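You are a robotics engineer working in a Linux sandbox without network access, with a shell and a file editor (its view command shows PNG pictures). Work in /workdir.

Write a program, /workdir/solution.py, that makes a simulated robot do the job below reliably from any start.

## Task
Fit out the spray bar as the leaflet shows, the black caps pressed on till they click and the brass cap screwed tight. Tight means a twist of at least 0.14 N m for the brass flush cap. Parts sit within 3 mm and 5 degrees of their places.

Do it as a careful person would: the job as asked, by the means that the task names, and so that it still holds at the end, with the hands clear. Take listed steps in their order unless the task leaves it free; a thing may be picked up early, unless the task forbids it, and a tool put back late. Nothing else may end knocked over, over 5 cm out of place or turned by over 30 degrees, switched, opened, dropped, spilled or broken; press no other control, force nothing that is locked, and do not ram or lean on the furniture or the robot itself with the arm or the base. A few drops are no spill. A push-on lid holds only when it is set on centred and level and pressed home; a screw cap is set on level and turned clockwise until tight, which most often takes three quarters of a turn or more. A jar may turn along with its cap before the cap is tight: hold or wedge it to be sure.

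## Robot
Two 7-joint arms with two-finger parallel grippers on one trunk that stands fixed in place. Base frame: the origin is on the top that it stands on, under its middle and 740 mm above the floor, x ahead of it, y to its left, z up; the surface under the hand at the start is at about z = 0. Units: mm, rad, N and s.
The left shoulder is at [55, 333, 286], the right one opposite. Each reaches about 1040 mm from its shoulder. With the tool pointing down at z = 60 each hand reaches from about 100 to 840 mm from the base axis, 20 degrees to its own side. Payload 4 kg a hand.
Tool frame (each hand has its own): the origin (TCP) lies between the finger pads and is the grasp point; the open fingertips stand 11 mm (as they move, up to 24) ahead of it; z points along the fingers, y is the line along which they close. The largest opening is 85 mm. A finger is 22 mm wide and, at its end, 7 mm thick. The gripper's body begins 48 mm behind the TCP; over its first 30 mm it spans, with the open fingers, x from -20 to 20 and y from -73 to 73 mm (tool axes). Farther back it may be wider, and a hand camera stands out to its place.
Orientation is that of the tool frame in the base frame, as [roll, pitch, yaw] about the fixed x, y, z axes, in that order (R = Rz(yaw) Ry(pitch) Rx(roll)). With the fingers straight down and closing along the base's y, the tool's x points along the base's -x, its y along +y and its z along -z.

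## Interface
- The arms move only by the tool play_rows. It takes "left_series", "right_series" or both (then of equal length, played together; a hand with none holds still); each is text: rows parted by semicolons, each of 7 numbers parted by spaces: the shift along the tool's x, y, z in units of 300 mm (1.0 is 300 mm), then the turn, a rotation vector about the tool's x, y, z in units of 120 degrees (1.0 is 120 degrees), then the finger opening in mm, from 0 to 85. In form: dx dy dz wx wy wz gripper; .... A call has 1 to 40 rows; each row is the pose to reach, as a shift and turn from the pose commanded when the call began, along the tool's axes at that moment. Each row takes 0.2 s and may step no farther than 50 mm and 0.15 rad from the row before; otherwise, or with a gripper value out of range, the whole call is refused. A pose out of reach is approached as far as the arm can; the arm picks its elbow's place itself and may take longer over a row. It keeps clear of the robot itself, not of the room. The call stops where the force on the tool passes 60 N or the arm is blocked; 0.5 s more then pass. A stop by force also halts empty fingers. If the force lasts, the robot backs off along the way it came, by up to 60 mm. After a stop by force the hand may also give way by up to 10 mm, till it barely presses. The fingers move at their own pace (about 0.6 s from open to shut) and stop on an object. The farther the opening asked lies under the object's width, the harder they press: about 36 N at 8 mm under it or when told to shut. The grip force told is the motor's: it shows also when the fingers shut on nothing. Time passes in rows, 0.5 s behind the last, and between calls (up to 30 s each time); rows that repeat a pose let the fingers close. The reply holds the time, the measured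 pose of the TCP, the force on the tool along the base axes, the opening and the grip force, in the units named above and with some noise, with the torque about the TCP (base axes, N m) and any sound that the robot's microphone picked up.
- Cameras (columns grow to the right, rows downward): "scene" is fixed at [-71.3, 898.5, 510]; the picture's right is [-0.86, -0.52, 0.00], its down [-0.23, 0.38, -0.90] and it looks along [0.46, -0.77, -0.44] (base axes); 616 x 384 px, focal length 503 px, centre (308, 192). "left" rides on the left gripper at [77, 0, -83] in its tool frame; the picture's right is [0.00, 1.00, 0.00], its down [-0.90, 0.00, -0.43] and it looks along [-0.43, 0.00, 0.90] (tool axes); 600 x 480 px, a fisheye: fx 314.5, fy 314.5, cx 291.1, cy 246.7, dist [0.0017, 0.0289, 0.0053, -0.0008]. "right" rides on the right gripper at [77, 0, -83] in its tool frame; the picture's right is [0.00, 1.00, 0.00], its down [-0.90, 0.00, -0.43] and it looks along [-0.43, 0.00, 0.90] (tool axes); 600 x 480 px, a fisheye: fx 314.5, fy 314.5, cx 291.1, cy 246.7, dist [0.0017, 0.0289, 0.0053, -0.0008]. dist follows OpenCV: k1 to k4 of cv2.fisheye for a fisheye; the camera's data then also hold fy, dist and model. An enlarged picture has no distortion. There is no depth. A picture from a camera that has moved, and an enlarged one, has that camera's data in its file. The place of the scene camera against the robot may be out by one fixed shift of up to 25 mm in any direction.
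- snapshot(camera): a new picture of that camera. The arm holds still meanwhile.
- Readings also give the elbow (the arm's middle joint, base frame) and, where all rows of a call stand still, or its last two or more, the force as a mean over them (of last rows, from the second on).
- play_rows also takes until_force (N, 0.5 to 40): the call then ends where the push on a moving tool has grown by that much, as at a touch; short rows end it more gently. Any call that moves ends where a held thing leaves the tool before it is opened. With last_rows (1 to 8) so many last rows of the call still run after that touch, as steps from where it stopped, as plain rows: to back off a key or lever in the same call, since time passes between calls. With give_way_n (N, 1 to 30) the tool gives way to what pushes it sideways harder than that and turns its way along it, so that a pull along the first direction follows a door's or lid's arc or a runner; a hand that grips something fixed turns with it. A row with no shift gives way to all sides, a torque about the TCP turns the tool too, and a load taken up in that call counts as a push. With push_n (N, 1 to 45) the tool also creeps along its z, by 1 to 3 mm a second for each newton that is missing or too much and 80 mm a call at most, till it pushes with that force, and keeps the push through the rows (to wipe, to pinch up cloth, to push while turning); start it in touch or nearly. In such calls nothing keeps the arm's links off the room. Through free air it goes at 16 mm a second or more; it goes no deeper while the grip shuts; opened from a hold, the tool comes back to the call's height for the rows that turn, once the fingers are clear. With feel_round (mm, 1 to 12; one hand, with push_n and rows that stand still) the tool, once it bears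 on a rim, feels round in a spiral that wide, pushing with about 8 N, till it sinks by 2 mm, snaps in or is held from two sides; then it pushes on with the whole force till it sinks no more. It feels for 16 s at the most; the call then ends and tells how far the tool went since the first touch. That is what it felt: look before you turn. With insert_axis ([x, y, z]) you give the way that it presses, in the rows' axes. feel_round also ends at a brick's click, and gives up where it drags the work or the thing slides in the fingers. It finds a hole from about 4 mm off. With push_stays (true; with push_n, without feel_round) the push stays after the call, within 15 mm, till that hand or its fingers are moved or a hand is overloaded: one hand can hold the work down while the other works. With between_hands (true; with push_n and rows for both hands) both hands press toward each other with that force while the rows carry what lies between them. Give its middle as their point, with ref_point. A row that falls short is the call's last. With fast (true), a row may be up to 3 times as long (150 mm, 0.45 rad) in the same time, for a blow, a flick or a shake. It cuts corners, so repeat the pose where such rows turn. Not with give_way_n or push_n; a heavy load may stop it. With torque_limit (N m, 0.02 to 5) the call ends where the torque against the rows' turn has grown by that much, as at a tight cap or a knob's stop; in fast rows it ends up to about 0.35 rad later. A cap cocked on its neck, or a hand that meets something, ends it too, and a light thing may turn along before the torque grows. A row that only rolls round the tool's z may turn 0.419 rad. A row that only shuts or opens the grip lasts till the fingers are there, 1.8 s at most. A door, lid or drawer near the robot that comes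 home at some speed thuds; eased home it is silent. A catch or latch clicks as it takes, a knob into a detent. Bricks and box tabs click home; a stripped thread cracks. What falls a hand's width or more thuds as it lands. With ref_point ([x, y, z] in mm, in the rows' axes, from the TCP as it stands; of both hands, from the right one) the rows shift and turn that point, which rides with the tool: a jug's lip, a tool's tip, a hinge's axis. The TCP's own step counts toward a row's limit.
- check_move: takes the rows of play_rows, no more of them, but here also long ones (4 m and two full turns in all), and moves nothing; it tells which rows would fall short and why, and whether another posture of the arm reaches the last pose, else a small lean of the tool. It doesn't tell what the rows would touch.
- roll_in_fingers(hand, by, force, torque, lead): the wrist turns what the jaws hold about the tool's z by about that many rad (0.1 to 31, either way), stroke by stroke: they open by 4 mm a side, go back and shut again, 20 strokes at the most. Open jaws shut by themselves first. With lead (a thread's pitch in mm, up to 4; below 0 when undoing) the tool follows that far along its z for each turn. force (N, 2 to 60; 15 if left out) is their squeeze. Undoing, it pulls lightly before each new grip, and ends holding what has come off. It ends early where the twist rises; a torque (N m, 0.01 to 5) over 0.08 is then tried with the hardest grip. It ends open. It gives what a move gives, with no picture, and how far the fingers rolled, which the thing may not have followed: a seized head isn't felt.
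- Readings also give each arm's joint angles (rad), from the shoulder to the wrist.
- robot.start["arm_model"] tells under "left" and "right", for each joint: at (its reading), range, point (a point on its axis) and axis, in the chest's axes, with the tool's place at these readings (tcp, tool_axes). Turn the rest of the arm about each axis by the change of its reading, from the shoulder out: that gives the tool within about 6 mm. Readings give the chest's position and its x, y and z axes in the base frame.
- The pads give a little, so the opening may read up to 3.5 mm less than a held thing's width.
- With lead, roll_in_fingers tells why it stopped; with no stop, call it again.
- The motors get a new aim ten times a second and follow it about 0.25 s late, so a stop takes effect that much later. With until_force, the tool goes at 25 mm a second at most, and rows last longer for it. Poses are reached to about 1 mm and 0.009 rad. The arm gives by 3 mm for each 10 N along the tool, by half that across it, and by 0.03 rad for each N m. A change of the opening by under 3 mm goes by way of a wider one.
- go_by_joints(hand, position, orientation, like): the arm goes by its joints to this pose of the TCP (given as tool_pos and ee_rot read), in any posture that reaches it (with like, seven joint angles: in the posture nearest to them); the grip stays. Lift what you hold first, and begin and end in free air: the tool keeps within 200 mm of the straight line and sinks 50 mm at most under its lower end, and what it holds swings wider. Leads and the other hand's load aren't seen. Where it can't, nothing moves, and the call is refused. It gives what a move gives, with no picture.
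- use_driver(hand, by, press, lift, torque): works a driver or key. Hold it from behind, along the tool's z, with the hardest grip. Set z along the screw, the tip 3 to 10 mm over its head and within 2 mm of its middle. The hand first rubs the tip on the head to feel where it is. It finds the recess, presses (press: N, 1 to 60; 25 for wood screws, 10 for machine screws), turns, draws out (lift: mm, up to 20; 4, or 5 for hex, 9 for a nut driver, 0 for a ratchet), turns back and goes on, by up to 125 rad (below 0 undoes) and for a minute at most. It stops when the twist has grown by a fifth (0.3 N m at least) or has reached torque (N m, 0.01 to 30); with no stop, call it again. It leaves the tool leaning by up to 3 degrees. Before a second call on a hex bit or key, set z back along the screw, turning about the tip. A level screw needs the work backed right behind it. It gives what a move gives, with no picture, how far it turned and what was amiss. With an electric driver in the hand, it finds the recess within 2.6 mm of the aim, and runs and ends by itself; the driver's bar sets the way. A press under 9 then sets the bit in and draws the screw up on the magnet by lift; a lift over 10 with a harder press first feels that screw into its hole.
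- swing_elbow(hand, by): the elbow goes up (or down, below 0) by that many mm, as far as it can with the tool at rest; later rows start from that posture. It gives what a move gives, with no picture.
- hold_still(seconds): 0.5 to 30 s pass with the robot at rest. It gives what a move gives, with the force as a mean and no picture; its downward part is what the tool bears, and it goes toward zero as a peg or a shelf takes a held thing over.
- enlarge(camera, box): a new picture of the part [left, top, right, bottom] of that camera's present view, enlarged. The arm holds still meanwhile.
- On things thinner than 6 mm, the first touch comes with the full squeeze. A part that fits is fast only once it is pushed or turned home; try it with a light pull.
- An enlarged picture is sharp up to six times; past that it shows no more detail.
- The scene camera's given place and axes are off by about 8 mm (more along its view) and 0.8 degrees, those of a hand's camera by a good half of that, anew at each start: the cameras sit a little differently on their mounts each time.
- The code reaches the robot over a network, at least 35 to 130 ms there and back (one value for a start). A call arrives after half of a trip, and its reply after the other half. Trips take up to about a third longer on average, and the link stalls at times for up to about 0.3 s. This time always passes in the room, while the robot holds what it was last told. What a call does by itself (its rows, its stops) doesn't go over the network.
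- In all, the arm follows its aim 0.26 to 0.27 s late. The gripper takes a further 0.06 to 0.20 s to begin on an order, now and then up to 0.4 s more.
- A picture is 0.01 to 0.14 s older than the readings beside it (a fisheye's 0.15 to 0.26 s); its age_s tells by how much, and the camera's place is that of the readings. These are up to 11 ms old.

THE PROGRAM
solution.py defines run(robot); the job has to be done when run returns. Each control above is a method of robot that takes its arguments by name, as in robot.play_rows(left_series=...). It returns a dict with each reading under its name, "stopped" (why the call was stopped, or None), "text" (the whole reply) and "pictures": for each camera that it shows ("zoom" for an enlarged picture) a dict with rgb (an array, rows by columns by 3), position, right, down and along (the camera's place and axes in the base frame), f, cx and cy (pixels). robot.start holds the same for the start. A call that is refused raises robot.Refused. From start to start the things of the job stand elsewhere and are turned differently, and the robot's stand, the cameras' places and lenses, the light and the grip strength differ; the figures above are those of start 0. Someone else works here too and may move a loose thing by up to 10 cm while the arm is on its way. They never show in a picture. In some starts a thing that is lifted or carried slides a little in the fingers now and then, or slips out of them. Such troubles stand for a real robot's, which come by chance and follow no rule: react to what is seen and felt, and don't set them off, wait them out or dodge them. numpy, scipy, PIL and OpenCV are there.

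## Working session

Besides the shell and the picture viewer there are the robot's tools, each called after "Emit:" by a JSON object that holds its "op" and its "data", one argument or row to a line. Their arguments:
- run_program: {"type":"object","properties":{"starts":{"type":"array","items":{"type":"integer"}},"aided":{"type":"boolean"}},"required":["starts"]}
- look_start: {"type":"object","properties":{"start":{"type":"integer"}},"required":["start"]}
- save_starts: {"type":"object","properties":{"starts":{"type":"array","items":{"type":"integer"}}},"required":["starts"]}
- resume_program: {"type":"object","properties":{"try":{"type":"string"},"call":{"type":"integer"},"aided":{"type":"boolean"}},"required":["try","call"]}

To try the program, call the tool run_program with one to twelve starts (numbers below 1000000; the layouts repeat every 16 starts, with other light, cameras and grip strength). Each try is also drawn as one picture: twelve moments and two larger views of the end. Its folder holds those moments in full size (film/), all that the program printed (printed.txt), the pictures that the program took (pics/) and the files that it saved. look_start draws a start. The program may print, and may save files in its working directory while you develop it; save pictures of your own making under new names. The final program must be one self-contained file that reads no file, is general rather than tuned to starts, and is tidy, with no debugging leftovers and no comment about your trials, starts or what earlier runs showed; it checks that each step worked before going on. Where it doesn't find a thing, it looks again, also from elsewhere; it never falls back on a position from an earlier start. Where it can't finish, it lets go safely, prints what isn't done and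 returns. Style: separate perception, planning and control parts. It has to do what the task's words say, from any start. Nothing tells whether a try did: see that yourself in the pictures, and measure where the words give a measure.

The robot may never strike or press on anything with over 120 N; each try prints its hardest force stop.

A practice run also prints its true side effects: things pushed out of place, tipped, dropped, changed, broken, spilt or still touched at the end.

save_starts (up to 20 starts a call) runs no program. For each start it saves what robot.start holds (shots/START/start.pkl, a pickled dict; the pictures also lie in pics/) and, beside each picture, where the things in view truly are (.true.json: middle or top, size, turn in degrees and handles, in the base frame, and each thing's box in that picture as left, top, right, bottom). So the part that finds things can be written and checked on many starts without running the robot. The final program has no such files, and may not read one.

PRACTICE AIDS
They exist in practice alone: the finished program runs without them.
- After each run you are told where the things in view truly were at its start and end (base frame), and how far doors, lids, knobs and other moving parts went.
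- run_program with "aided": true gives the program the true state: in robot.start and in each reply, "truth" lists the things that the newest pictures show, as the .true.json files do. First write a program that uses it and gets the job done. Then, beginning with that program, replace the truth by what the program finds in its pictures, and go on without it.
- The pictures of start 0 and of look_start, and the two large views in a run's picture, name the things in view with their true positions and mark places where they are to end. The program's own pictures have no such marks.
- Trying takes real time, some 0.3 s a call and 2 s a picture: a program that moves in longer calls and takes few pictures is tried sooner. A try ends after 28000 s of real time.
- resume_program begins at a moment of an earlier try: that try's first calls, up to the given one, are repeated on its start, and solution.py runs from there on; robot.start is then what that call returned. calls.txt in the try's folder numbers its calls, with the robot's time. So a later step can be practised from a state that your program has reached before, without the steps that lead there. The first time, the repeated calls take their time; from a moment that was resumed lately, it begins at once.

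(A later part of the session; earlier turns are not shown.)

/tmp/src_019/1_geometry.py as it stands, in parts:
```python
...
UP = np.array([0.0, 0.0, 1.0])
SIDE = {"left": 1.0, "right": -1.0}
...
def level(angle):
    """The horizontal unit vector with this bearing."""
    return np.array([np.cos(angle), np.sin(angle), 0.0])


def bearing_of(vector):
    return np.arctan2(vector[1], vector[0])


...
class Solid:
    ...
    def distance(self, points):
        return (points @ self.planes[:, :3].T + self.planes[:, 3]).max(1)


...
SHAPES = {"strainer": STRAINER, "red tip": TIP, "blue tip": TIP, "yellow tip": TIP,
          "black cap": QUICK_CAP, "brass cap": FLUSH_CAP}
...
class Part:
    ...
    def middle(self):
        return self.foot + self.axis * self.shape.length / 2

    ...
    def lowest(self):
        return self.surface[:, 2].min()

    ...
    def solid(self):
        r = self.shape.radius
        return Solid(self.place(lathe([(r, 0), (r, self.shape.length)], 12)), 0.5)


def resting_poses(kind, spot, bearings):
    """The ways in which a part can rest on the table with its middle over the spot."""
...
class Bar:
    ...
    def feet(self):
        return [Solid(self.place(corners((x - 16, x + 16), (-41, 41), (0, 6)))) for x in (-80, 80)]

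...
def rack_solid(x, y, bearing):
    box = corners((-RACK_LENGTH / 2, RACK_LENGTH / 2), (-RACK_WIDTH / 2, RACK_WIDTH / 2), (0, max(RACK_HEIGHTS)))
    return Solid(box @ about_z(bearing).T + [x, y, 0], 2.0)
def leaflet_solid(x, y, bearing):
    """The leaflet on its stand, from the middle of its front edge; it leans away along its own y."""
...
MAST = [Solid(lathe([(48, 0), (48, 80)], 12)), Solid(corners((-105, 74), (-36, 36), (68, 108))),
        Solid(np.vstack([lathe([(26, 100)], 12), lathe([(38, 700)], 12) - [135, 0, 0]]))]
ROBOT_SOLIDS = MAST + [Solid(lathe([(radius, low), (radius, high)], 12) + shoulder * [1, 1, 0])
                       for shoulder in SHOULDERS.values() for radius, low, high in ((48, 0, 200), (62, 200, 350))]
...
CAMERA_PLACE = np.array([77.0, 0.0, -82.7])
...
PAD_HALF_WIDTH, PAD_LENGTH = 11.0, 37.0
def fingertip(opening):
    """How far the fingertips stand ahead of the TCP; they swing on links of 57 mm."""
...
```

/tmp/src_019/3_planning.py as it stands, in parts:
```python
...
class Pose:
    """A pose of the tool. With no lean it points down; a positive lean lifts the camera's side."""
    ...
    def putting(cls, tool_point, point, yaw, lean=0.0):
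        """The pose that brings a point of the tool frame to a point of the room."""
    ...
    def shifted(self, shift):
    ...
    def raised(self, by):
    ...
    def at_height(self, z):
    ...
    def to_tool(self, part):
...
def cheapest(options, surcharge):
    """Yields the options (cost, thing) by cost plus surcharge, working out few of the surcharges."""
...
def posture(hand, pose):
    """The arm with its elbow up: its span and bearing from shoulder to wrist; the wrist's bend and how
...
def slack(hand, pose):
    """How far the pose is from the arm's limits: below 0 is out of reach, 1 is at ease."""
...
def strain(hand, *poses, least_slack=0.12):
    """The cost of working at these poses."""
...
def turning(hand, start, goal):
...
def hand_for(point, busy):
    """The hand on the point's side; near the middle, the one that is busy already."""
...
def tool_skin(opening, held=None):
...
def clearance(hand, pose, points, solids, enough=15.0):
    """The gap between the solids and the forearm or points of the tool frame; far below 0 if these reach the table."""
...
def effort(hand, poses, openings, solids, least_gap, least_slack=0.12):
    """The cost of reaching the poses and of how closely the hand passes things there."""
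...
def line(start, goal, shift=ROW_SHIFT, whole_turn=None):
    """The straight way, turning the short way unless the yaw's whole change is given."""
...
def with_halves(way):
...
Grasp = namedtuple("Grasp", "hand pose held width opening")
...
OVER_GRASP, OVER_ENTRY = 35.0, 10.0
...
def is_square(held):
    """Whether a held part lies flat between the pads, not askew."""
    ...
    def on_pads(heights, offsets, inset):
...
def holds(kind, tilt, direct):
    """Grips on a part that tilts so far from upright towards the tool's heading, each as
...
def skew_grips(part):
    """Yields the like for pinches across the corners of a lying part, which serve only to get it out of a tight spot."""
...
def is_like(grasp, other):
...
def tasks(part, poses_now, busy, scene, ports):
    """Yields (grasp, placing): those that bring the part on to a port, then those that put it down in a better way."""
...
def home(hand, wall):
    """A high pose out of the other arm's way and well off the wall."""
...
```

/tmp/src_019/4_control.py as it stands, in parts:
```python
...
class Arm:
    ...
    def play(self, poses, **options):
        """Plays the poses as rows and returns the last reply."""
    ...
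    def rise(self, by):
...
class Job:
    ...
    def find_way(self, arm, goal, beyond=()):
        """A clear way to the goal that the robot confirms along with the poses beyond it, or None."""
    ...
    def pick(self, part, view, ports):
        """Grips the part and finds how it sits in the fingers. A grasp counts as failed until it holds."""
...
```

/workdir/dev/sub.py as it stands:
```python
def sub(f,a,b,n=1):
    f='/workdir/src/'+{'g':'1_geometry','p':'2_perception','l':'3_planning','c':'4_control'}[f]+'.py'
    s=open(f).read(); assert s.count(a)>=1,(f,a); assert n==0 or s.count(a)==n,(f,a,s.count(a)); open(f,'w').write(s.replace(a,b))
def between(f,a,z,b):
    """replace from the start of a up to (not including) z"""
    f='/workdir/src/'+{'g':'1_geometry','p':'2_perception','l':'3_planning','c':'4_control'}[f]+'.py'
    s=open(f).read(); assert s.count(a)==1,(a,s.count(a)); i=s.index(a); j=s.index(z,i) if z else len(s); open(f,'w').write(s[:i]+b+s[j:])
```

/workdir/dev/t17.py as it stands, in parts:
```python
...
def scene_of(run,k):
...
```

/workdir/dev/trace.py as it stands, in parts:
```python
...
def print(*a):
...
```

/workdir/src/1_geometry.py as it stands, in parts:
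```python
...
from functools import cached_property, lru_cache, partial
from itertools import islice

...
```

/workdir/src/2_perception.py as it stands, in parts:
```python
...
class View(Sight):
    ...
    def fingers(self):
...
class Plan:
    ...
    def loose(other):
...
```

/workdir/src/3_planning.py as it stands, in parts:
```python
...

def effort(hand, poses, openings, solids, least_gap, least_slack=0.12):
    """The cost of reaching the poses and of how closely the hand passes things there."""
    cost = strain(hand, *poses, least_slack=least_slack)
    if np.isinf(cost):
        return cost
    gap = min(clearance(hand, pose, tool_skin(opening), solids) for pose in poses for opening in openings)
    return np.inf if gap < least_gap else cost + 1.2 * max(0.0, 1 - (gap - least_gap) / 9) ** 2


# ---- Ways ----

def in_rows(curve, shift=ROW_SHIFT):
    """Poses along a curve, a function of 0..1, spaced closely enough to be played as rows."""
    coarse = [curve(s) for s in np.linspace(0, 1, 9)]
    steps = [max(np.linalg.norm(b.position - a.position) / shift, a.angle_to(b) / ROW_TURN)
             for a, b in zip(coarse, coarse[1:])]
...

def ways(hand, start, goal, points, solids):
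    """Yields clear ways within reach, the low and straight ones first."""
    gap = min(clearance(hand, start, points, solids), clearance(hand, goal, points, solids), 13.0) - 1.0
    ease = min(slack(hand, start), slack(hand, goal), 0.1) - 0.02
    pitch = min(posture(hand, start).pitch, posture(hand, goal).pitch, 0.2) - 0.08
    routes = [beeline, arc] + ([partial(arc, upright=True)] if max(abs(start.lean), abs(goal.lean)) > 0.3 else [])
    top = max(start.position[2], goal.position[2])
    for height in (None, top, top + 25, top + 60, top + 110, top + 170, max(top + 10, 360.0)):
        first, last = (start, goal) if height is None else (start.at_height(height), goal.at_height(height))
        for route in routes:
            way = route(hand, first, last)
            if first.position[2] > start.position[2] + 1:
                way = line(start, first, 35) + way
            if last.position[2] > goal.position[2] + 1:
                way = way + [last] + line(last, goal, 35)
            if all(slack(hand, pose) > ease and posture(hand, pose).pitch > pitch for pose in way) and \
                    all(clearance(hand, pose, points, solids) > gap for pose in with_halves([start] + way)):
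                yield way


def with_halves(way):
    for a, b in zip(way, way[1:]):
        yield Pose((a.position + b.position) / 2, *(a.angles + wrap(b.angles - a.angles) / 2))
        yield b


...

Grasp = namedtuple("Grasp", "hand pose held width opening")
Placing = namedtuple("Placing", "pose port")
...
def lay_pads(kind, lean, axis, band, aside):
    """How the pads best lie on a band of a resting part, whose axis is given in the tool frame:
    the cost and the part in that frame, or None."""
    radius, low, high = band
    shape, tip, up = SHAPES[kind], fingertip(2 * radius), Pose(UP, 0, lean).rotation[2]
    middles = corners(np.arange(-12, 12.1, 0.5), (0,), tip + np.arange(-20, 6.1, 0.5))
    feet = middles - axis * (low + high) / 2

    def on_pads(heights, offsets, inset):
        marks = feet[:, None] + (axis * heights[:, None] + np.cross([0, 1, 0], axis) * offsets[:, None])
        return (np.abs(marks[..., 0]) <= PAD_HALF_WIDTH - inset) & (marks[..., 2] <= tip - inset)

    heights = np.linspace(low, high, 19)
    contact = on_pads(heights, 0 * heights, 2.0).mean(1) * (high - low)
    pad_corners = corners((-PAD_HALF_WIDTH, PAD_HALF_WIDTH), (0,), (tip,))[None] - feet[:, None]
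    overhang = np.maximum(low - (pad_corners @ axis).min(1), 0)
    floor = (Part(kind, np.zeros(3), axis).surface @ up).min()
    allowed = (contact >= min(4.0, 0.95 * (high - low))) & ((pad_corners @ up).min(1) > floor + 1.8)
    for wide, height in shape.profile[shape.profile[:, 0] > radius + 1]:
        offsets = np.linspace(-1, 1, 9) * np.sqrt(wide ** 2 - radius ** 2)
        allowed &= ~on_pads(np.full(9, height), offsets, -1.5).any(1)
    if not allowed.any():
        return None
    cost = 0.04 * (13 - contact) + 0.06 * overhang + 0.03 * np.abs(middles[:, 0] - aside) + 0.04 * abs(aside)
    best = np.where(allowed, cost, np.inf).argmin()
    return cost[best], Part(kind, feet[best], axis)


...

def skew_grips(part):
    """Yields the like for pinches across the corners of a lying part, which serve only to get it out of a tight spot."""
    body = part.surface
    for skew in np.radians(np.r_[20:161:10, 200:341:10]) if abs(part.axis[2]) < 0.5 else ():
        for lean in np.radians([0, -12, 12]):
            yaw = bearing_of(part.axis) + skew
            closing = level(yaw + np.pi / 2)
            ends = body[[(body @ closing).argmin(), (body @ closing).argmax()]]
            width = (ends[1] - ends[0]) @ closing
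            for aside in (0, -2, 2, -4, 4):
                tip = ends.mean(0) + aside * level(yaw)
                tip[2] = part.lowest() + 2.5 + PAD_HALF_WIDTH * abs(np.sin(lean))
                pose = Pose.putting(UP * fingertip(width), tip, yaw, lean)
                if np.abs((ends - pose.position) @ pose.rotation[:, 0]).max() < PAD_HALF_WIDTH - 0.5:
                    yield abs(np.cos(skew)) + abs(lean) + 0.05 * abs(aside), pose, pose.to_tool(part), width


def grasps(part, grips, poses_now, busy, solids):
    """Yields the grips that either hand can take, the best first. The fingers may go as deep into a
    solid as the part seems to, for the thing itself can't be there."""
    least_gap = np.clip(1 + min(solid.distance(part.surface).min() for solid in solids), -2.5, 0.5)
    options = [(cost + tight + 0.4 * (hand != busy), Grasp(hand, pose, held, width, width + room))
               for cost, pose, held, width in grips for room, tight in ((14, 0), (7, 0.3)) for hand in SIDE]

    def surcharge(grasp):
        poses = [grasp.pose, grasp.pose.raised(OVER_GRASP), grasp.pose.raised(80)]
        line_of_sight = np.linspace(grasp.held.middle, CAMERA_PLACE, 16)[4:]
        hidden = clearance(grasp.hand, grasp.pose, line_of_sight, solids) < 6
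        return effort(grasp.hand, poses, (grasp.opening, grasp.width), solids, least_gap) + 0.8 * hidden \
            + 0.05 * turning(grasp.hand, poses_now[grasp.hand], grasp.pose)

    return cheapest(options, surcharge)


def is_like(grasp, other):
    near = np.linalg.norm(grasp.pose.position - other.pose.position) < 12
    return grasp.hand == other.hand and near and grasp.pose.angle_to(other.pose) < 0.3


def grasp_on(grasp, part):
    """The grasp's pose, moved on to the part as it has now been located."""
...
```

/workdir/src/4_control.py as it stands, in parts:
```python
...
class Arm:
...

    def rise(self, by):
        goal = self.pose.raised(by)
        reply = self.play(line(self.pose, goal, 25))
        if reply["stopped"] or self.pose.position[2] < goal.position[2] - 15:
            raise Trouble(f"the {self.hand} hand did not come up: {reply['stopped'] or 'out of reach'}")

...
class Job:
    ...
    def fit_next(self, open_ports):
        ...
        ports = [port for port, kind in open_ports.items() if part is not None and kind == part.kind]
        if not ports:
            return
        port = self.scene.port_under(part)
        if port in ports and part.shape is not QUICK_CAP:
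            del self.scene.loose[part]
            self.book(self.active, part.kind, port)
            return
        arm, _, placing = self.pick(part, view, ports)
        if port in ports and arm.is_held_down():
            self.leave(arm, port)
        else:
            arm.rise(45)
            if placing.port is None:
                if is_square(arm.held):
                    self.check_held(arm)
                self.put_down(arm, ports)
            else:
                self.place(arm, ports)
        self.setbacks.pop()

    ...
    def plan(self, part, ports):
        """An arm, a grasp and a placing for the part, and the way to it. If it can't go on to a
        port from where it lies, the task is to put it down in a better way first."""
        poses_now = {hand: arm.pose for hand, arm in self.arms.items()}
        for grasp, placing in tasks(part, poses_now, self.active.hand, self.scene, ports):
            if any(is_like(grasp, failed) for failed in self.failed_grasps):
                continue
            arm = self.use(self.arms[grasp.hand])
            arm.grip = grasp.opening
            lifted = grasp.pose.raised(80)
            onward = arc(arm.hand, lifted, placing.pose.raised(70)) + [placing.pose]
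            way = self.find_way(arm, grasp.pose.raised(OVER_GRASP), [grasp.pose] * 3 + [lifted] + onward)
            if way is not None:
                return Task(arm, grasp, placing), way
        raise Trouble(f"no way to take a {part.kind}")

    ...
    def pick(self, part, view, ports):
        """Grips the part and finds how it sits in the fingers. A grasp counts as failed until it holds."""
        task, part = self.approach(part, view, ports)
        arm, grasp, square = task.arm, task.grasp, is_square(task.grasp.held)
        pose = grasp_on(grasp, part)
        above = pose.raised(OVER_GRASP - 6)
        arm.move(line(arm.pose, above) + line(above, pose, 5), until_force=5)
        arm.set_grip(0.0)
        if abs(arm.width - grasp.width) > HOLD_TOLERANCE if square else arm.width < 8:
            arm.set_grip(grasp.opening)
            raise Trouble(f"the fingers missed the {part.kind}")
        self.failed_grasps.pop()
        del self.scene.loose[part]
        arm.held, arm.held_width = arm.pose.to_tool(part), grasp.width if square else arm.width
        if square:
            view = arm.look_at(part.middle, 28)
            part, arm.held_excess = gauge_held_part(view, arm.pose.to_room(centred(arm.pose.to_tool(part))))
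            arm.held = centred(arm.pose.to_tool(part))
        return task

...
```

```bash
cd /workdir/dev; cat > t28.py <<'E'
from lib import *
def bite(held,width):
    r=width/2; band=[b for b in held.shape.bands+held.shape.spare_bands if abs(b[0]-r)<.01][0]
    h=np.linspace(band[1],band[2],19); m=held.foot+h[:,None]*held.axis
    d=np.minimum(11-np.abs(m[:,0]),fingertip(width)-m[:,2])
    return d.max(), (d>2).mean()*(band[2]-band[1]), (d>4).mean()*(band[2]-band[1])
for kind in ('red tip','strainer','black cap','brass cap'):
    s=SHAPES[kind].lying[0]
    for tilt in (round(np.pi/2-s,2),-round(np.pi/2-s,2)):
        D={(l,tuple(h.foot)) for c,l,h,w in holds(kind,tilt,True)}
        print(kind,tilt,'; '.join('%s%d w%d c%.1f b%.1f/%.0f/%.0f'%('*' if (l,tuple(h.foot)) in D else '',round(np.degrees(l)),w,c,*bite(h,w)) for c,l,h,w in sorted(holds(kind,tilt,False),key=lambda x:x[0])[:16]))
E
python3 t28.py
```

```text
red tip 1.83 10 w12 c2.6 b2.7/8/0; 30 w19 c2.7 b2.9/3/0; 20 w19 c2.7 b2.6/3/0; *50 w19 c2.8 b3.9/3/0; *60 w19 c2.8 b4.6/3/1; 40 w19 c2.8 b3.7/3/0; 10 w19 c2.9 b4.5/3/1; 0 w12 c3.0 b5.0/7/5; 0 w19 c3.2 b5.0/3/1; -10 w19 c3.7 b6.3/3/3; -10 w12 c3.7 b4.2/5/1; -20 w19 c4.2 b6.0/3/3; -30 w19 c4.9 b6.0/3/3; -30 w19 c4.9 b5.7/3/3; -40 w19 c5.6 b4.8/3/1; -40 w19 c5.7 b5.6/3/3
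red tip -1.83 -10 w12 c2.6 b2.7/8/0; -30 w19 c2.7 b2.9/3/0; -20 w19 c2.7 b2.6/3/0; -40 w19 c2.8 b3.7/3/0; -10 w19 c2.9 b4.5/3/1; 0 w12 c3.0 b5.0/7/5; 0 w19 c3.2 b5.0/3/1; 10 w19 c3.7 b6.3/3/3; 10 w12 c3.7 b4.2/5/1; 20 w19 c4.2 b6.0/3/3; 30 w19 c4.9 b6.0/3/3; 30 w19 c4.9 b5.7/3/3; 40 w19 c5.6 b4.8/3/1; 40 w19 c5.7 b5.6/3/3; 50 w19 c6.4 b4.9/3/1; 50 w19 c6.5 b5.6/3/3
strainer 1.38 *40 w19 c1.6 b5.5/4/2; *50 w19 c1.6 b5.9/4/2; *30 w19 c1.6 b4.9/4/1; *20 w19 c1.7 b4.8/5/2; *60 w19 c1.7 b6.8/5/3; 10 w19 c1.8 b5.1/9/3; *60 w19 c1.8 b5.0/5/3; *50 w19 c1.9 b4.5/4/2; 0 w19 c2.0 b3.9/9/0; 0 w19 c2.1 b3.9/9/0; 10 w12 c2.2 b4.5/9/2; 0 w12 c2.2 b4.0/12/0; 20 w12 c2.3 b4.1/7/1; 30 w12 c2.4 b3.5/5/0; -10 w19 c2.4 b2.6/9/0; -10 w12 c2.5 b2.6/13/0
strainer -1.38 *-40 w19 c1.6 b5.5/4/2; *-30 w19 c1.6 b4.9/4/1; *-20 w19 c1.7 b4.8/5/2; -10 w19 c1.8 b5.1/9/3; 0 w19 c2.0 b3.9/9/0; 0 w19 c2.1 b3.9/9/0; -10 w12 c2.2 b4.5/9/2; 0 w12 c2.2 b4.0/12/0; -20 w12 c2.3 b4.1/7/1; -30 w12 c2.4 b3.5/5/0; 10 w19 c2.4 b2.6/9/0; 10 w12 c2.5 b2.6/13/0; 10 w19 c2.5 b2.6/9/0; 20 w19 c2.8 b6.5/9/7; 20 w19 c2.9 b6.4/9/7; 30 w19 c3.4 b6.0/9/7
black cap 1.57 *40 w30 c1.4 b9.1/15/12; *30 w30 c1.5 b8.5/15/11; *50 w30 c1.5 b9.2/10/7; *60 w30 c1.5 b8.1/9/7; *30 w30 c1.5 b8.3/12/9; *40 w30 c1.5 b8.8/10/7; 20 w30 c1.6 b6.6/13/7; 20 w30 c1.7 b7.6/12/9; *60 w30 c1.7 b9.3/9/7; 10 w30 c1.8 b4.8/15/5; *60 w30 c1.8 b3.6/6/0; 10 w30 c1.9 b4.3/13/2; 0 w30 c2.0 b2.5/15/0; 0 w30 c2.2 b10.8/13/10; -10 w30 c2.4 b10.9/15/13; -20 w30 c2.9 b10.2/15/13
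black cap -1.57 *-40 w30 c1.4 b9.1/15/12; *-30 w30 c1.5 b8.5/15/11; *-30 w30 c1.5 b8.3/12/9; *-40 w30 c1.5 b8.8/10/7; -20 w30 c1.6 b6.6/13/7; -20 w30 c1.7 b7.6/12/9; -10 w30 c1.8 b4.8/15/5; -10 w30 c1.9 b4.3/13/2; 0 w30 c2.0 b2.5/15/0; 0 w30 c2.2 b10.8/13/10; 10 w30 c2.4 b10.9/15/13; 20 w30 c2.9 b10.2/15/13; 20 w30 c3.2 b10.2/15/13; 20 w30 c3.2 b9.9/15/14; 30 w30 c3.5 b9.6/15/15; 30 w30 c3.8 b9.2/15/13
brass cap 1.57 *50 w26 c1.5 b7.5/7/5; *30 w26 c1.5 b7.6/11/7; *60 w26 c1.5 b7.5/7/5; *40 w26 c1.5 b8.1/12/9; 20 w26 c1.6 b6.7/14/8; *40 w26 c1.7 b6.6/7/5; 20 w26 c1.7 b6.5/11/7; 10 w26 c1.8 b4.2/13/2; *60 w26 c1.8 b8.2/7/5; *60 w26 c1.9 b3.6/5/0; 40 w26 c1.9 b8.0/14/11; 10 w26 c1.9 b8.2/11/9; 0 w26 c2.1 b2.5/14/0; 0 w26 c2.2 b11.0/12/10; -10 w26 c2.4 b9.9/14/13; -10 w26 c2.7 b9.7/14/11
brass cap -1.57 *-30 w26 c1.5 b7.6/11/7; *-40 w26 c1.5 b8.1/12/9; -20 w26 c1.6 b6.7/14/8; *-40 w26 c1.7 b6.6/7/5; -20 w26 c1.7 b6.5/11/7; -10 w26 c1.8 b4.2/13/2; -40 w26 c1.9 b8.0/14/11; -10 w26 c1.9 b8.2/11/9; 0 w26 c2.1 b2.5/14/0; 0 w26 c2.2 b11.0/12/10; 10 w26 c2.4 b9.9/14/13; 10 w26 c2.7 b9.7/14/11; 20 w26 c2.9 b9.0/14/14; 20 w26 c3.2 b9.0/14/12; 30 w26 c3.5 b8.2/14/13; 30 w26 c3.8 b8.0/14/12
```

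```bash
cd /workdir/dev; cat > e7.py <<'E'
from sub import *
# ---- clearance
between('l','def effort(hand','# ---- Ways ----','''def effort(hand, poses, openings, solids, least_gap, least_slack=0.12):
    """The cost of reaching the poses and of how closely the hand passes things there."""
    cost, gap = strain(hand, *poses, least_slack=least_slack), np.inf
    for pose, opening in product(poses, openings) if np.isfinite(cost) else ():
        gap = min(gap, clearance(hand, pose, tool_skin(opening), solids))
        if gap < least_gap:
            return np.inf
    return cost + crowding(gap - least_gap)


def crowding(spare):
    return np.inf if spare < 0 else 1.2 * max(0.0, 1 - spare / 9) ** 2


''')
sub('g','from itertools import islice','from itertools import islice, product')
between('l','def ways(hand','def with_halves','''def plain_ways(hand, start, goal, points, solids):
    """Yields clear ways within reach, the low and straight ones first. They pass things more
    closely than usual only over the start and the goal, and no more closely than these do."""
    ends = [(pose.position[:2], clearance(hand, pose, points, solids)) for pose in (start, goal)]
    ease = min(slack(hand, start), slack(hand, goal), 0.1) - 0.02
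    pitch = min(posture(hand, start).pitch, posture(hand, goal).pitch, 0.2) - 0.08

    def is_clear(pose):
        least = min(gap + 0.1 * np.linalg.norm(pose.position[:2] - spot) for spot, gap in ends)
        return clearance(hand, pose, points, solids) > min(least, 13.0) - 1.0

    routes = [beeline, arc] + ([partial(arc, upright=True)] if max(abs(start.lean), abs(goal.lean)) > 0.3 else [])
    top = max(start.position[2], goal.position[2])
    for height in (None, top, top + 25, top + 60, top + 110, top + 170, max(top + 10, 360.0)):
        first, last = (start, goal) if height is None else (start.at_height(height), goal.at_height(height))
        for route in routes:
            way = route(hand, first, last)
            if first.position[2] > start.position[2] + 1:
                way = line(start, first, 35) + way
            if last.position[2] > goal.position[2] + 1:
                way = way + [last] + line(last, goal, 35)
            if all(slack(hand, pose) > ease and posture(hand, pose).pitch > pitch for pose in way) and \\
                    all(is_clear(pose) for pose in with_halves([start] + way)):
                yield way


def ways(hand, start, goal, points, solids):
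    """Yields the plain ways, and then those that go round by a pose beside the start or the goal."""
    yield from plain_ways(hand, start, goal, points, solids)
    stops = [(end, end.shifted(reach * level(bearing) + 20 * UP))
             for reach in (100, 240) for end in (start, goal) for bearing in np.arange(8) * np.pi / 4]
    stops = [stop for end, stop in stops if slack(hand, stop) > 0.15
             and clearance(hand, stop, points, solids) > max(13.0, clearance(hand, end, points, solids)) - 1]
    stops.sort(key=lambda stop: sum(np.linalg.norm(stop.position - end.position) for end in (start, goal)))
    for stop in stops[:12]:
        there = next(plain_ways(hand, start, stop, points, solids), None)
        onward = there and next(plain_ways(hand, stop, goal, points, solids), None)
        if onward:
            yield there + onward


''')
# ---- bite
between('l','    heights = np.linspace(low, high, 19)','    pad_corners =','''    heights = np.linspace(low, high, 19)
    contact = (depth_on_pads(heights, 0 * heights) >= 2).mean(1) * (high - low)
    shallow = np.maximum(4.5 - depth_on_pads(heights, 0 * heights).max(1), 0)
''')
between('l','    def on_pads(heights','    heights = np.linspace(low','''    def depth_on_pads(heights, offsets):
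        marks = feet[:, None] + (axis * heights[:, None] + np.cross([0, 1, 0], axis) * offsets[:, None])
        return np.minimum(PAD_HALF_WIDTH - np.abs(marks[..., 0]), tip - marks[..., 2])

''')
sub('l','floor + 1.8)','floor + 1.4)')
sub('l','allowed &= ~on_pads(np.full(9, height), offsets, -1.5).any(1)','allowed &= depth_on_pads(np.full(9, height), offsets).max(1) < -1.5')
sub('l','''    cost = 0.04 * (13 - contact) + 0.06 * overhang + 0.03 * np.abs(middles[:, 0] - aside) + 0.04 * abs(aside)
''','''    off_centre = 0.03 * np.abs(middles[:, 0] - aside) + 0.04 * abs(aside)
    cost = 0.04 * (13 - contact) + 0.4 * shallow + 0.06 * overhang + off_centre
''')
# ---- grasps
sub('l','''Grasp = namedtuple("Grasp", "hand pose held width opening")''','''Grasp = namedtuple("Grasp", "hand pose held width opening way_out")''')
between('l','def skew_grips(part)','def is_like(','''def skew_grips(part):
    """Yields the like for pinches across the corners of a lying part, which serve only to get it out of a tight spot."""
    body = part.surface
    for skew in np.radians(np.r_[20:161:10, 200:341:10]) if abs(part.axis[2]) < 0.5 else ():
        yaw = bearing_of(part.axis) + skew
        closing = level(yaw + np.pi / 2)
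        ends = body[[(body @ closing).argmin(), (body @ closing).argmax()]]
        width = (ends[1] - ends[0]) @ closing
        for lean, aside in product(np.radians([0, -12, 12, -25, 25, -38, 38, 52]), range(-9, 10, 3)):
            tip = ends.mean(0) + aside * level(yaw)
            tip[2] = part.lowest() + 2.0 + PAD_HALF_WIDTH * abs(np.sin(lean))
            pose = Pose.putting(UP * fingertip(width), tip, yaw, lean)
            x, _, z = ((ends - pose.position) @ pose.rotation).T
            bite = min(PAD_HALF_WIDTH - np.abs(x).max(), fingertip(width) - z.max())
            if bite > 0.5:
                yield abs(np.cos(skew)) + abs(lean) + 0.2 * max(4 - bite, 0), pose, pose.to_tool(part), width


def grasps(part, grips, poses_now, busy, solids):
    """Yields the grips that either hand can take, the best first. The hand comes and goes straight
    up or, if it leans, along its fingers. The pads may go as deep into a solid as the part seems
    to, for the thing itself can't be there."""
    least_gap = np.clip(1 + min(solid.distance(part.surface).min() for solid in solids), -2.5, 0.5)
    options = [(cost + tight + slanting + 0.4 * (hand != busy), Grasp(hand, pose, held, width, width + room, way_out))
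               for cost, pose, held, width in grips for room, tight in ((14, 0), (7, 0.3)) for hand in SIDE
               for way_out, slanting in [(UP, 0), (-pose.rotation[:, 2], 0.6)][:1 + (abs(pose.lean) > 0.3)]]

    def surcharge(grasp):
        poses = [backed_off(grasp, by) for by in (0, OVER_GRASP, 80)]
        cost = effort(grasp.hand, poses, (grasp.opening, grasp.width), solids, least_gap)
        if np.isinf(cost):
            return cost
        if least_gap < 0.5:
            points = tool_skin(grasp.opening)
            behind_pads = points[points[:, 2] < fingertip(grasp.opening) - PAD_LENGTH]
            cost += crowding(min(clearance(grasp.hand, pose, behind_pads, solids) for pose in poses) - 0.5)
        line_of_sight = np.linspace(grasp.held.middle, CAMERA_PLACE, 16)[4:]
        hidden = clearance(grasp.hand, grasp.pose, line_of_sight, solids) < 6
        return cost + 0.8 * hidden + 0.05 * turning(grasp.hand, poses_now[grasp.hand], grasp.pose)

    return cheapest(options, surcharge)


def backed_off(grasp, by):
    return grasp.pose.shifted(grasp.way_out * by)


''')
# ---- control
sub('c','''    def rise(self, by):
        goal = self.pose.raised(by)
        reply = self.play(line(self.pose, goal, 25))
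        if reply["stopped"] or self.pose.position[2] < goal.position[2] - 15:''','''    def rise(self, by, direction=UP):
        goal = self.pose.shifted(direction * by)
        reply = self.play(line(self.pose, goal, 25))
        if reply["stopped"] or np.linalg.norm(self.pose.position - goal.position) > 15:''')
sub('c','''            lifted = grasp.pose.raised(80)
''','''            lifted = backed_off(grasp, 80)
''')
sub('c','self.find_way(arm, grasp.pose.raised(OVER_GRASP), ','self.find_way(arm, backed_off(grasp, OVER_GRASP), ')
sub('c','above = pose.raised(OVER_GRASP - 6)','above = pose.shifted(grasp.way_out * (OVER_GRASP - 6))')
sub('c','arm, _, placing = self.pick(part, view, ports)','arm, grasp, placing = self.pick(part, view, ports)')
sub('c','''            arm.rise(45)
''','''            arm.rise(45 / np.sqrt(grasp.way_out[2]), grasp.way_out)
''')
E
python3 e7.py; python3 t28.py | cut -c1-260 | head -4
cat > t29.py <<'E'
# planner coverage for parts dropped next to things
from t17 import *
run,k,kind,seed,count=sys.argv[1],int(sys.argv[2]),sys.argv[3],int(sys.argv[4]),int(sys.argv[5])
rng=np.random.default_rng(seed); base=scene_of(run,k)
named={'mast':MAST[:1],'arm':ROBOT_SOLIDS[3::2],'bar':[base.bar.body,base.bar.inlet]+base.bar.feet,'rack':[rack_solid(*p) for p in base.racks],'leaflet':[leaflet_solid(*base.leaflet)]}
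margin={'mast':-3,'arm':-2,'bar':0,'rack':-2,'leaflet':-6}
every=[(s,margin[n]) for n,l in named.items() for s in l]+[(p.solid,0) for p in base.loose]
for name,solids in named.items():
  for i in range(count):
    while True:
        spot=rng.uniform([-60,-600],[650,600]); p=resting_poses(kind,spot,[rng.uniform(0,7)])[rng.choice([2,2,2,0,1])]
        d=min(s.distance(p.middle[None])[0] for s in solids)
        if d>25 or base.table.distance(p.middle[None])[0]>-40: continue
        if name=='leaflet' and (p.middle[:2]-base.leaflet[:2])@level(base.leaflet[2]+np.pi/2)[:2]>40: continue
        d=min(s.distance(p.surface).min() for s in solids)-margin[name]
        if 0<d<3 and all(s.distance(p.surface).min()>m for s,m in every): break
    sc=scene_of(run,k); sc.loose[p]=1; hand=hand_for(p.middle,'right'); t=time.time()
    g,pl=next(tasks(p,{h:home(h,sc.wall) for h in SIDE},hand,sc,(0,4)),(None,None))
    t=time.time()-t
    w=g and next(ways(g.hand,home(g.hand,sc.wall),backed_off(g,35),tool_skin(g.opening),sc.solids()),None)
    print(name,p.middle.round(),p.axis.round(1),'NONE' if g is None else f"{g.hand} {g.pose} w{g.width:.0f} {'sq' if is_square(g.held) else 'SKEW'} {'up' if g.way_out[2]==1 else 'SLANT'} -> {pl.port} way {w and len(w)}",'%.0fs'%t,flush=True)
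E
(timeout 560 python3 t29.py 019_start103 1 'red tip' 0 8 > /tmp/o1 &  timeout 560 python3 t29.py 019_start106 2 'black cap' 1 8 > /tmp/o2; wait); cat /tmp/o1 /tmp/o2
```

```text
red tip 1.83 *60 w19 c2.7 b4.6/3/1; 50 w19 c2.8 b4.4/3/1; 40 w19 c2.9 b4.7/3/1; 20 w19 c2.9 b4.6/3/3; 30 w19 c2.9 b4.4/3/1; 10 w19 c2.9 b4.9/3/1; 50 w19 c3.0 b4.9/3/1; 0 w12 c3.0 b5.4/7/5; 10 w12 c3.1 b3.2/8/0; 30 w19 c3.2 b4.9/3/3; 0 w19 c3.2 b5.0/3/1; -10 w1
red tip -1.83 -40 w19 c2.9 b4.7/3/1; -20 w19 c2.9 b4.6/3/3; -30 w19 c2.9 b4.4/3/1; -10 w19 c2.9 b4.9/3/1; 0 w12 c3.0 b5.4/7/5; -10 w12 c3.1 b3.2/8/0; -30 w19 c3.2 b4.9/3/3; 0 w19 c3.2 b5.0/3/1; 10 w19 c3.7 b6.4/3/3; 10 w12 c3.7 b4.5/5/2; 20 w19 c4.2 b6.5/3/3; 
strainer 1.38 *40 w19 c1.6 b5.5/4/2; *50 w19 c1.6 b5.9/4/2; *30 w19 c1.6 b4.9/4/1; *20 w19 c1.6 b5.3/6/3; *60 w19 c1.6 b6.3/4/2; 10 w19 c1.8 b5.1/9/3; *60 w19 c1.8 b5.0/5/3; *50 w19 c1.9 b4.5/4/2; 0 w19 c2.0 b4.9/9/4; 0 w19 c2.1 b4.9/9/4; 10 w12 c2.2 b5.0/10/4
strainer -1.38 *-40 w19 c1.6 b5.5/4/2; *-30 w19 c1.6 b4.9/4/1; *-20 w19 c1.6 b5.3/6/3; -10 w19 c1.8 b5.1/9/3; 0 w19 c2.0 b4.9/9/4; 0 w19 c2.1 b4.9/9/4; -10 w12 c2.2 b5.0/10/4; 0 w12 c2.3 b4.8/12/6; 10 w19 c2.4 b4.6/9/7; -20 w12 c2.4 b4.1/7/1; 10 w19 c2.5 b4.6/
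mast [-51. -20.  13.] [-0. -0. -1.] NONE 3s
mast [-16.  54.   9.] [ 0.   1.  -0.3] NONE 4s
mast [28. 50. 13.] [-0. -0. -1.] right [35.5 62.2 27.3][240. -40.   0.] w20 sq SLANT -> None way 27 5s
mast [14. 52.  9.] [-0.9  0.3 -0.3] right [15.7 62.6 27.6][261. -12.   0.] w27 SKEW up -> None way 25 6s
mast [-50. -30.   9.] [ 0.2 -1.  -0.3] NONE 3s
mast [ 49. -30.   9.] [ 1.   0.1 -0.3] NONE 4s
mast [-36. -40.  13.] [0. 0. 1.] NONE 8s
mast [ 52. -12.  13.] [-0. -0. -1.] left [ 70.1 -17.4  23. ][-15.  60.   0.] w20 sq SLANT -> None way 20 4s
arm [ 64. 271.   9.] [-0.5 -0.8 -0.3] left [ 65.  258.8  27.7][ 95. -38.   0.] w23 SKEW up -> None way 14 5s
arm [  34. -381.    9.] [ 0.8 -0.5 -0.3] NONE 2s
arm [  96. -283.    9.] [-0.6 -0.7 -0.3] right [ 106.4 -271.6   27.2][-132.  -40.    0.] w20 sq up -> None way 10 1s
arm [ 11. 294.   9.] [ 1.   0.1 -0.3] NONE 2s
arm [  4. 331.   9.] [ 0.6 -0.8 -0.3] NONE 2s
arm [ 88. 380.   9.] [-0.3  0.9 -0.3] left [ 92.6 391.4  27.7][248. -38.   0.] w23 SKEW up -> None way 22 3s
arm [  6. 317.  13.] [0. 0. 1.] NONE 7s
arm [ 111. -364.    9.] [ 0.8 -0.5 -0.3] NONE 2s
bar [281. -19.   9.] [-0.8  0.5 -0.3] left [280.2 -30.4  27.6][450. -12.   0.] w26 SKEW up -> None way 22 5s
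bar [248. 292.   9.] [-0.8  0.5 -0.3] right [236.4 298.3  27.6][151.  10.   0.] w13 sq up -> None way 28 3s
bar [247. 293.   9.] [-0.9  0.2 -0.3] right [233.9 296.1  27.6][166.  10.   0.] w13 sq up -> None way 27 2s
bar [291.  -5.   9.] [-0.2  0.9 -0.3] right [302.2  -6.2  27.6][174. -12.   0.] w27 SKEW up -> None way 14 4s
bar [213.  32.   9.] [ 0.9 -0.3 -0.3] right [206.7  34.2  28. ][-19. -20.   0.] w20 sq up -> None way 23 2s
bar [212. 199.   9.] [ 0.1  1.  -0.3] right [214.3 199.5  25.8][374.   0.   0.] w27 SKEW up -> None way 26 6s
bar [321. 193.   9.] [ 1.  -0.  -0.3] left [326.8 192.5  27.5][180. -10.   0.] w20 sq up -> None way 13 1s
bar [235.   5.   9.] [ 0.5 -0.9 -0.3] left [224.    1.4  27.6][ 18. -12.   0.] w27 SKEW up -> None way 22 5s
rack [353. -80.  13.] [0. 0. 1.] right [348.4 -80.   35.3][0. 0. 0.] w13 sq up -> 4 way 13 1s
rack [388. 464.   9.] [-0.5  0.8 -0.3] left [382.2 464.2  25.9][179.   0.   0.] w26 SKEW up -> None way 12 3s
rack [355. -84.  13.] [0. 0. 1.] right [349.7 -84.2  35.3][0. 0. 0.] w13 sq up -> 4 way 13 1s
rack [ 417. -147.   13.] [-0. -0. -1.] right [ 431.8 -147.4   27.3][180. -40.   0.] w20 sq up -> None way 14 4s
rack [434. 296.   9.] [-0.9  0.4 -0.3] right [433.  294.6  27.9][352. -12.   0.] w20 SKEW up -> None way 18 7s
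rack [ 351. -258.    9.] [ 0.9  0.2 -0.3] right [ 349.6 -259.2   26.2][174.   0.   0.] w20 SKEW up -> None way 13 5s
rack [ 418. -258.    9.] [-0.6 -0.8 -0.3] right [ 424.4 -259.2   25.8][172.   0.   0.] w26 SKEW up -> None way 14 4s
rack [418. -67.  13.] [0. 0. 1.] right [422.9 -67.4  35.3][0. 0. 0.] w13 sq up -> 4 way 13 1s
leaflet [464. 158.  13.] [0. 0. 1.] left [455.2 157.5  36.6][360. -10.   0.] w13 sq up -> 4 way 13 3s
leaflet [467. 104.  13.] [-0. -0. -1.] right [449.4 104.   25.6][180.  50.   0.] w20 sq up -> None way 30 6s
leaflet [488. -93.  13.] [0. 0. 1.] right [ 484.6 -105.1   37.1][255.  20.   0.] w13 sq up -> 4 way 11 3s
leaflet [461. 217.  13.] [0. 0. 1.] left [452.5 216.6  36.6][360. -10.   0.] w13 sq up -> 0 way 13 4s
leaflet [462. 224.  13.] [-0. -0. -1.] right [447.3 223.8  27.3][180.  40.   0.] w20 sq up -> None way 17 7s
leaflet [475. -86.  13.] [-0. -0. -1.] left [458.5 -90.9  25.6][195.  50.   0.] w20 sq up -> None way 31 4s
leaflet [465. 101.   9.] [ 0.4 -0.9 -0.3] right [458.3 100.5  25.8][3. 0. 0.] w27 SKEW up -> None way 15 4s
leaflet [459. 263.  13.] [0. 0. 1.] left [450.4 260.4  36.6][375. -10.   0.] w13 sq up -> 0 way 11 4s
mast [59. 23. 15.] [0.2 1.  0. ] right [70.2 29.9 27. ][216. -25.   0.] w38 SKEW SLANT -> None way None 8s
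mast [ 54. -25.  13.] [0. 0. 1.] left [ 64.1 -35.6  30.8][135. -30.   0.] w30 sq SLANT -> 4 way 28 4s
mast [-58. -24.  15.] [0.3 1.  0. ] NONE 3s
mast [ 47. -40.  15.] [-0.7 -0.8  0. ] NONE 4s
mast [-28.  57.  15.] [-0.6 -0.8  0. ] NONE 3s
mast [-9. 65. 15.] [0.4 0.9 0. ] right [-3.7 76.8 30.6][246. -20.   0.] w30 sq up -> None way 25 4s
mast [-24. -54.  13.] [-0. -0. -1.] NONE 2s
mast [29. 53. 13.] [-0. -0. -1.] right [35.2 64.1 27.3][240. -30.   0.] w30 sq SLANT -> None way 35 5s
arm [  7. 299.  13.] [0. 0. 1.] NONE 5s
arm [  90. -391.   15.] [-0.4 -0.9  0. ] right [  95.4 -397.5   26.6][124. -38.   0.] w37 SKEW up -> None way 21 2s
arm [ 51. 393.  15.] [0.9 0.5 0. ] left [ 49.9 404.6  26.6][272. -38.   0.] w37 SKEW up -> None way 25 6s
arm [ 118. -310.   13.] [-0. -0. -1.] left [ 130.2 -302.6   22.6][30. 60.  0.] w30 sq up -> None way 19 3s
arm [ 72. 391.  15.] [0.6 0.8 0. ] left [ 81.6 406.2  26.7][236. -40.   0.] w30 sq up -> 4 way 21 0s
arm [123. 345.  15.] [0.4 0.9 0. ] left [134.5 345.9  26.6][184. -38.   0.] w37 SKEW up -> None way 14 10s
arm [  78. -271.   13.] [0. 0. 1.] left [  81.4 -259.8   33. ][255. -20.   0.] w30 sq SLANT -> 4 way 23 2s
arm [   1. -316.   15.] [-0.9  0.3  0. ] NONE 2s
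bar [222. 314.  13.] [-0. -0. -1.] left [227.  322.4  27.5][240. -30.   0.] w30 sq up -> None way 21 3s
bar [158. 182.  15.] [1. 0. 0.] right [164.9 181.9  34.4][ 0. 10.  0.] w30 sq up -> None way 25 1s
bar [219. 311.  15.] [ 1.  -0.1  0. ] left [222.  319.3  27.1][253. -38.   0.] w30 SKEW up -> None way 23 6s
bar [227. 312.  15.] [1.  0.1 0. ] left [241.8 314.2  28.9][187. -30.   0.] w30 sq up -> 4 way 14 0s
bar [258. 179.  15.] [ 0.4 -0.9  0. ] left [268.  176.2  27.1][164. -25.   0.] w38 SKEW up -> None way 11 2s
bar [181.  10.  15.] [ 1.  -0.1  0. ] left [169.6   4.8  27.1][205.  25.   0.] w37 SKEW up -> None way 27 8s
bar [230. -25.  15.] [0.9 0.3 0. ] right [233.5 -28.2  26.5][139. -12.   0.] w37 SKEW up -> None way 18 4s
bar [182. 277.  13.] [0. 0. 1.] right [177.5 278.   30. ][165.   0.   0.] w30 sq up -> 4 way 27 4s
rack [347. -28.  15.] [-0.1 -1.   0. ] NONE 6s
rack [357. 436.  15.] [1.  0.1 0. ] left [375.2 437.8  26.7][185. -40.   0.] w30 sq up -> 4 way 14 0s
rack [ 377. -263.   15.] [ 0.6 -0.8  0. ] right [ 380.  -262.8   24.5][179.   0.   0.] w38 SKEW up -> None way 13 1s
rack [265. 576.  15.] [-0.8  0.6  0. ] left [251.8 584.6  28.9][146.  30.   0.] w30 sq up -> 0 way 9 0s
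rack [361. 415.  13.] [0. 0. 1.] left [366.  415.4  30. ][180.   0.   0.] w30 sq up -> 4 way 13 0s
rack [272. 572.  13.] [-0. -0. -1.] left [264.9 574.   26.6][345. -40.   0.] w30 sq up -> None way 35 9s
rack [ 375. -108.   13.] [0. 0. 1.] right [ 380.3 -108.    30. ][0. 0. 0.] w30 sq up -> 4 way 13 0s
rack [280. 466.  15.] [-0.9 -0.4  0. ] left [274.9 464.   25. ][-156.    0.    0.] w30 sq up -> None way 16 5s
leaflet [413. -11.  13.] [-0. -0. -1.] left [402.1 -13.4  25.1][195.  50.   0.] w30 sq up -> None way 31 4s
leaflet [ 415. -131.   15.] [-0.1 -1.   0. ] left [ 406.1 -131.7   27.1][184.  38.   0.] w30 SKEW up -> None way 15 7s
leaflet [ 435. -172.   15.] [-0.7  0.7  0. ] right [ 434.9 -180.7   27.1][266.  25.   0.] w38 SKEW up -> None way 10 8s
leaflet [414. 242.  13.] [0. 0. 1.] left [409.4 241.6  30. ][360.   0.   0.] w30 sq up -> 4 way 13 1s
leaflet [413.  -2.  13.] [-0. -0. -1.] right [401.    0.8  27.3][-15. -30.   0.] w30 sq up -> None way 13 6s
leaflet [414. -20.  15.] [-1.  -0.2  0. ] left [398.5 -23.1  28.9][ 11. -30.   0.] w30 sq up -> 4 way 13 0s
leaflet [417. 190.  15.] [0.8 0.6 0. ] left [411.2 189.5  24.5][360.   0.   0.] w38 SKEW up -> None way 13 3s
leaflet [416. -37.  15.] [-0.3  0.9  0. ] left [408.4 -36.8  27.5][360. -25.   0.] w34 SKEW up -> None way 13 8s
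```

```bash
cd /workdir; diff -rq src /tmp/src_019; grep -n "def plain_ways\|def backed_off\|def slide_on_to_edges\|def crowding" src/*.py; sed -n '/^def lay_pads/,/^def square_grips/p' src/3_planning.py
```

```text
Files src/1_geometry.py and /tmp/src_019/1_geometry.py differ
Files src/2_perception.py and /tmp/src_019/2_perception.py differ
Files src/3_planning.py and /tmp/src_019/3_planning.py differ
Files src/4_control.py and /tmp/src_019/4_control.py differ
src/2_perception.py:621:def slide_on_to_edges(view, part, reach):
src/3_planning.py:169:def crowding(spare):
src/3_planning.py:221:def plain_ways(hand, start, goal, points, solids):
src/3_planning.py:413:def backed_off(grasp, by):
def lay_pads(kind, lean, axis, band, aside):
    """How the pads best lie on a band of a resting part, whose axis is given in the tool frame:
    the cost and the part in that frame, or None."""
    radius, low, high = band
    shape, tip, up = SHAPES[kind], fingertip(2 * radius), Pose(UP, 0, lean).rotation[2]
    middles = corners(np.arange(-12, 12.1, 0.5), (0,), tip + np.arange(-20, 6.1, 0.5))
    feet = middles - axis * (low + high) / 2

    def depth_on_pads(heights, offsets):
        marks = feet[:, None] + (axis * heights[:, None] + np.cross([0, 1, 0], axis) * offsets[:, None])
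        return np.minimum(PAD_HALF_WIDTH - np.abs(marks[..., 0]), tip - marks[..., 2])

    heights = np.linspace(low, high, 19)
    contact = (depth_on_pads(heights, 0 * heights) >= 2).mean(1) * (high - low)
    shallow = np.maximum(4.5 - depth_on_pads(heights, 0 * heights).max(1), 0)
    pad_corners = corners((-PAD_HALF_WIDTH, PAD_HALF_WIDTH), (0,), (tip,))[None] - feet[:, None]
    overhang = np.maximum(low - (pad_corners @ axis).min(1), 0)
    floor = (Part(kind, np.zeros(3), axis).surface @ up).min()
    allowed = (contact >= min(4.0, 0.95 * (high - low))) & ((pad_corners @ up).min(1) > floor + 1.4)
    for wide, height in shape.profile[shape.profile[:, 0] > radius + 1]:
        offsets = np.linspace(-1, 1, 9) * np.sqrt(wide ** 2 - radius ** 2)
        allowed &= depth_on_pads(np.full(9, height), offsets).max(1) < -1.5
    if not allowed.any():
        return None
    off_centre = 0.03 * np.abs(middles[:, 0] - aside) + 0.04 * abs(aside)
    cost = 0.04 * (13 - contact) + 0.4 * shallow + 0.06 * overhang + off_centre
    best = np.where(allowed, cost, np.inf).argmin()
    return cost[best], Part(kind, feet[best], axis)


def stands_straight(part):
    return abs(part.axis[2]) > np.cos(0.03)


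@lru_cache(maxsize=None)
def holds(kind, tilt, direct):
    """Grips on a part that tilts so far from upright towards the tool's heading, each as
    (cost, the tool's lean, the part in the tool frame, its width)."""
    shape, found = SHAPES[kind], []
    for lean in np.radians(np.arange(-40, 61, 10)):
        axis = (level(0) * np.sin(tilt) + UP * np.cos(tilt)) @ Pose(UP, 0, lean).rotation
        leans = np.abs([lean, np.arctan2(axis[0], -axis[2])])
        if direct and leans[1] > MOST_LEAN:
            continue
        for band in shape.bands + ([] if direct else shape.spare_bands):
            for aside in (0, -5, 5):
                laid = lay_pads(kind, lean, axis, band, aside)
                if laid is None or any(np.allclose(laid[1].foot, grip[2].foot) for grip in found):
                    continue
                if not direct or free_length(laid[1], 2 * band[0]) > 2.3:
                    found.append((laid[0] + 0.3 * leans.sum() + 0.6 * leans @ leans, lean, laid[1], 2 * band[0]))
    return found


def square_grips(part, heading, direct):
```

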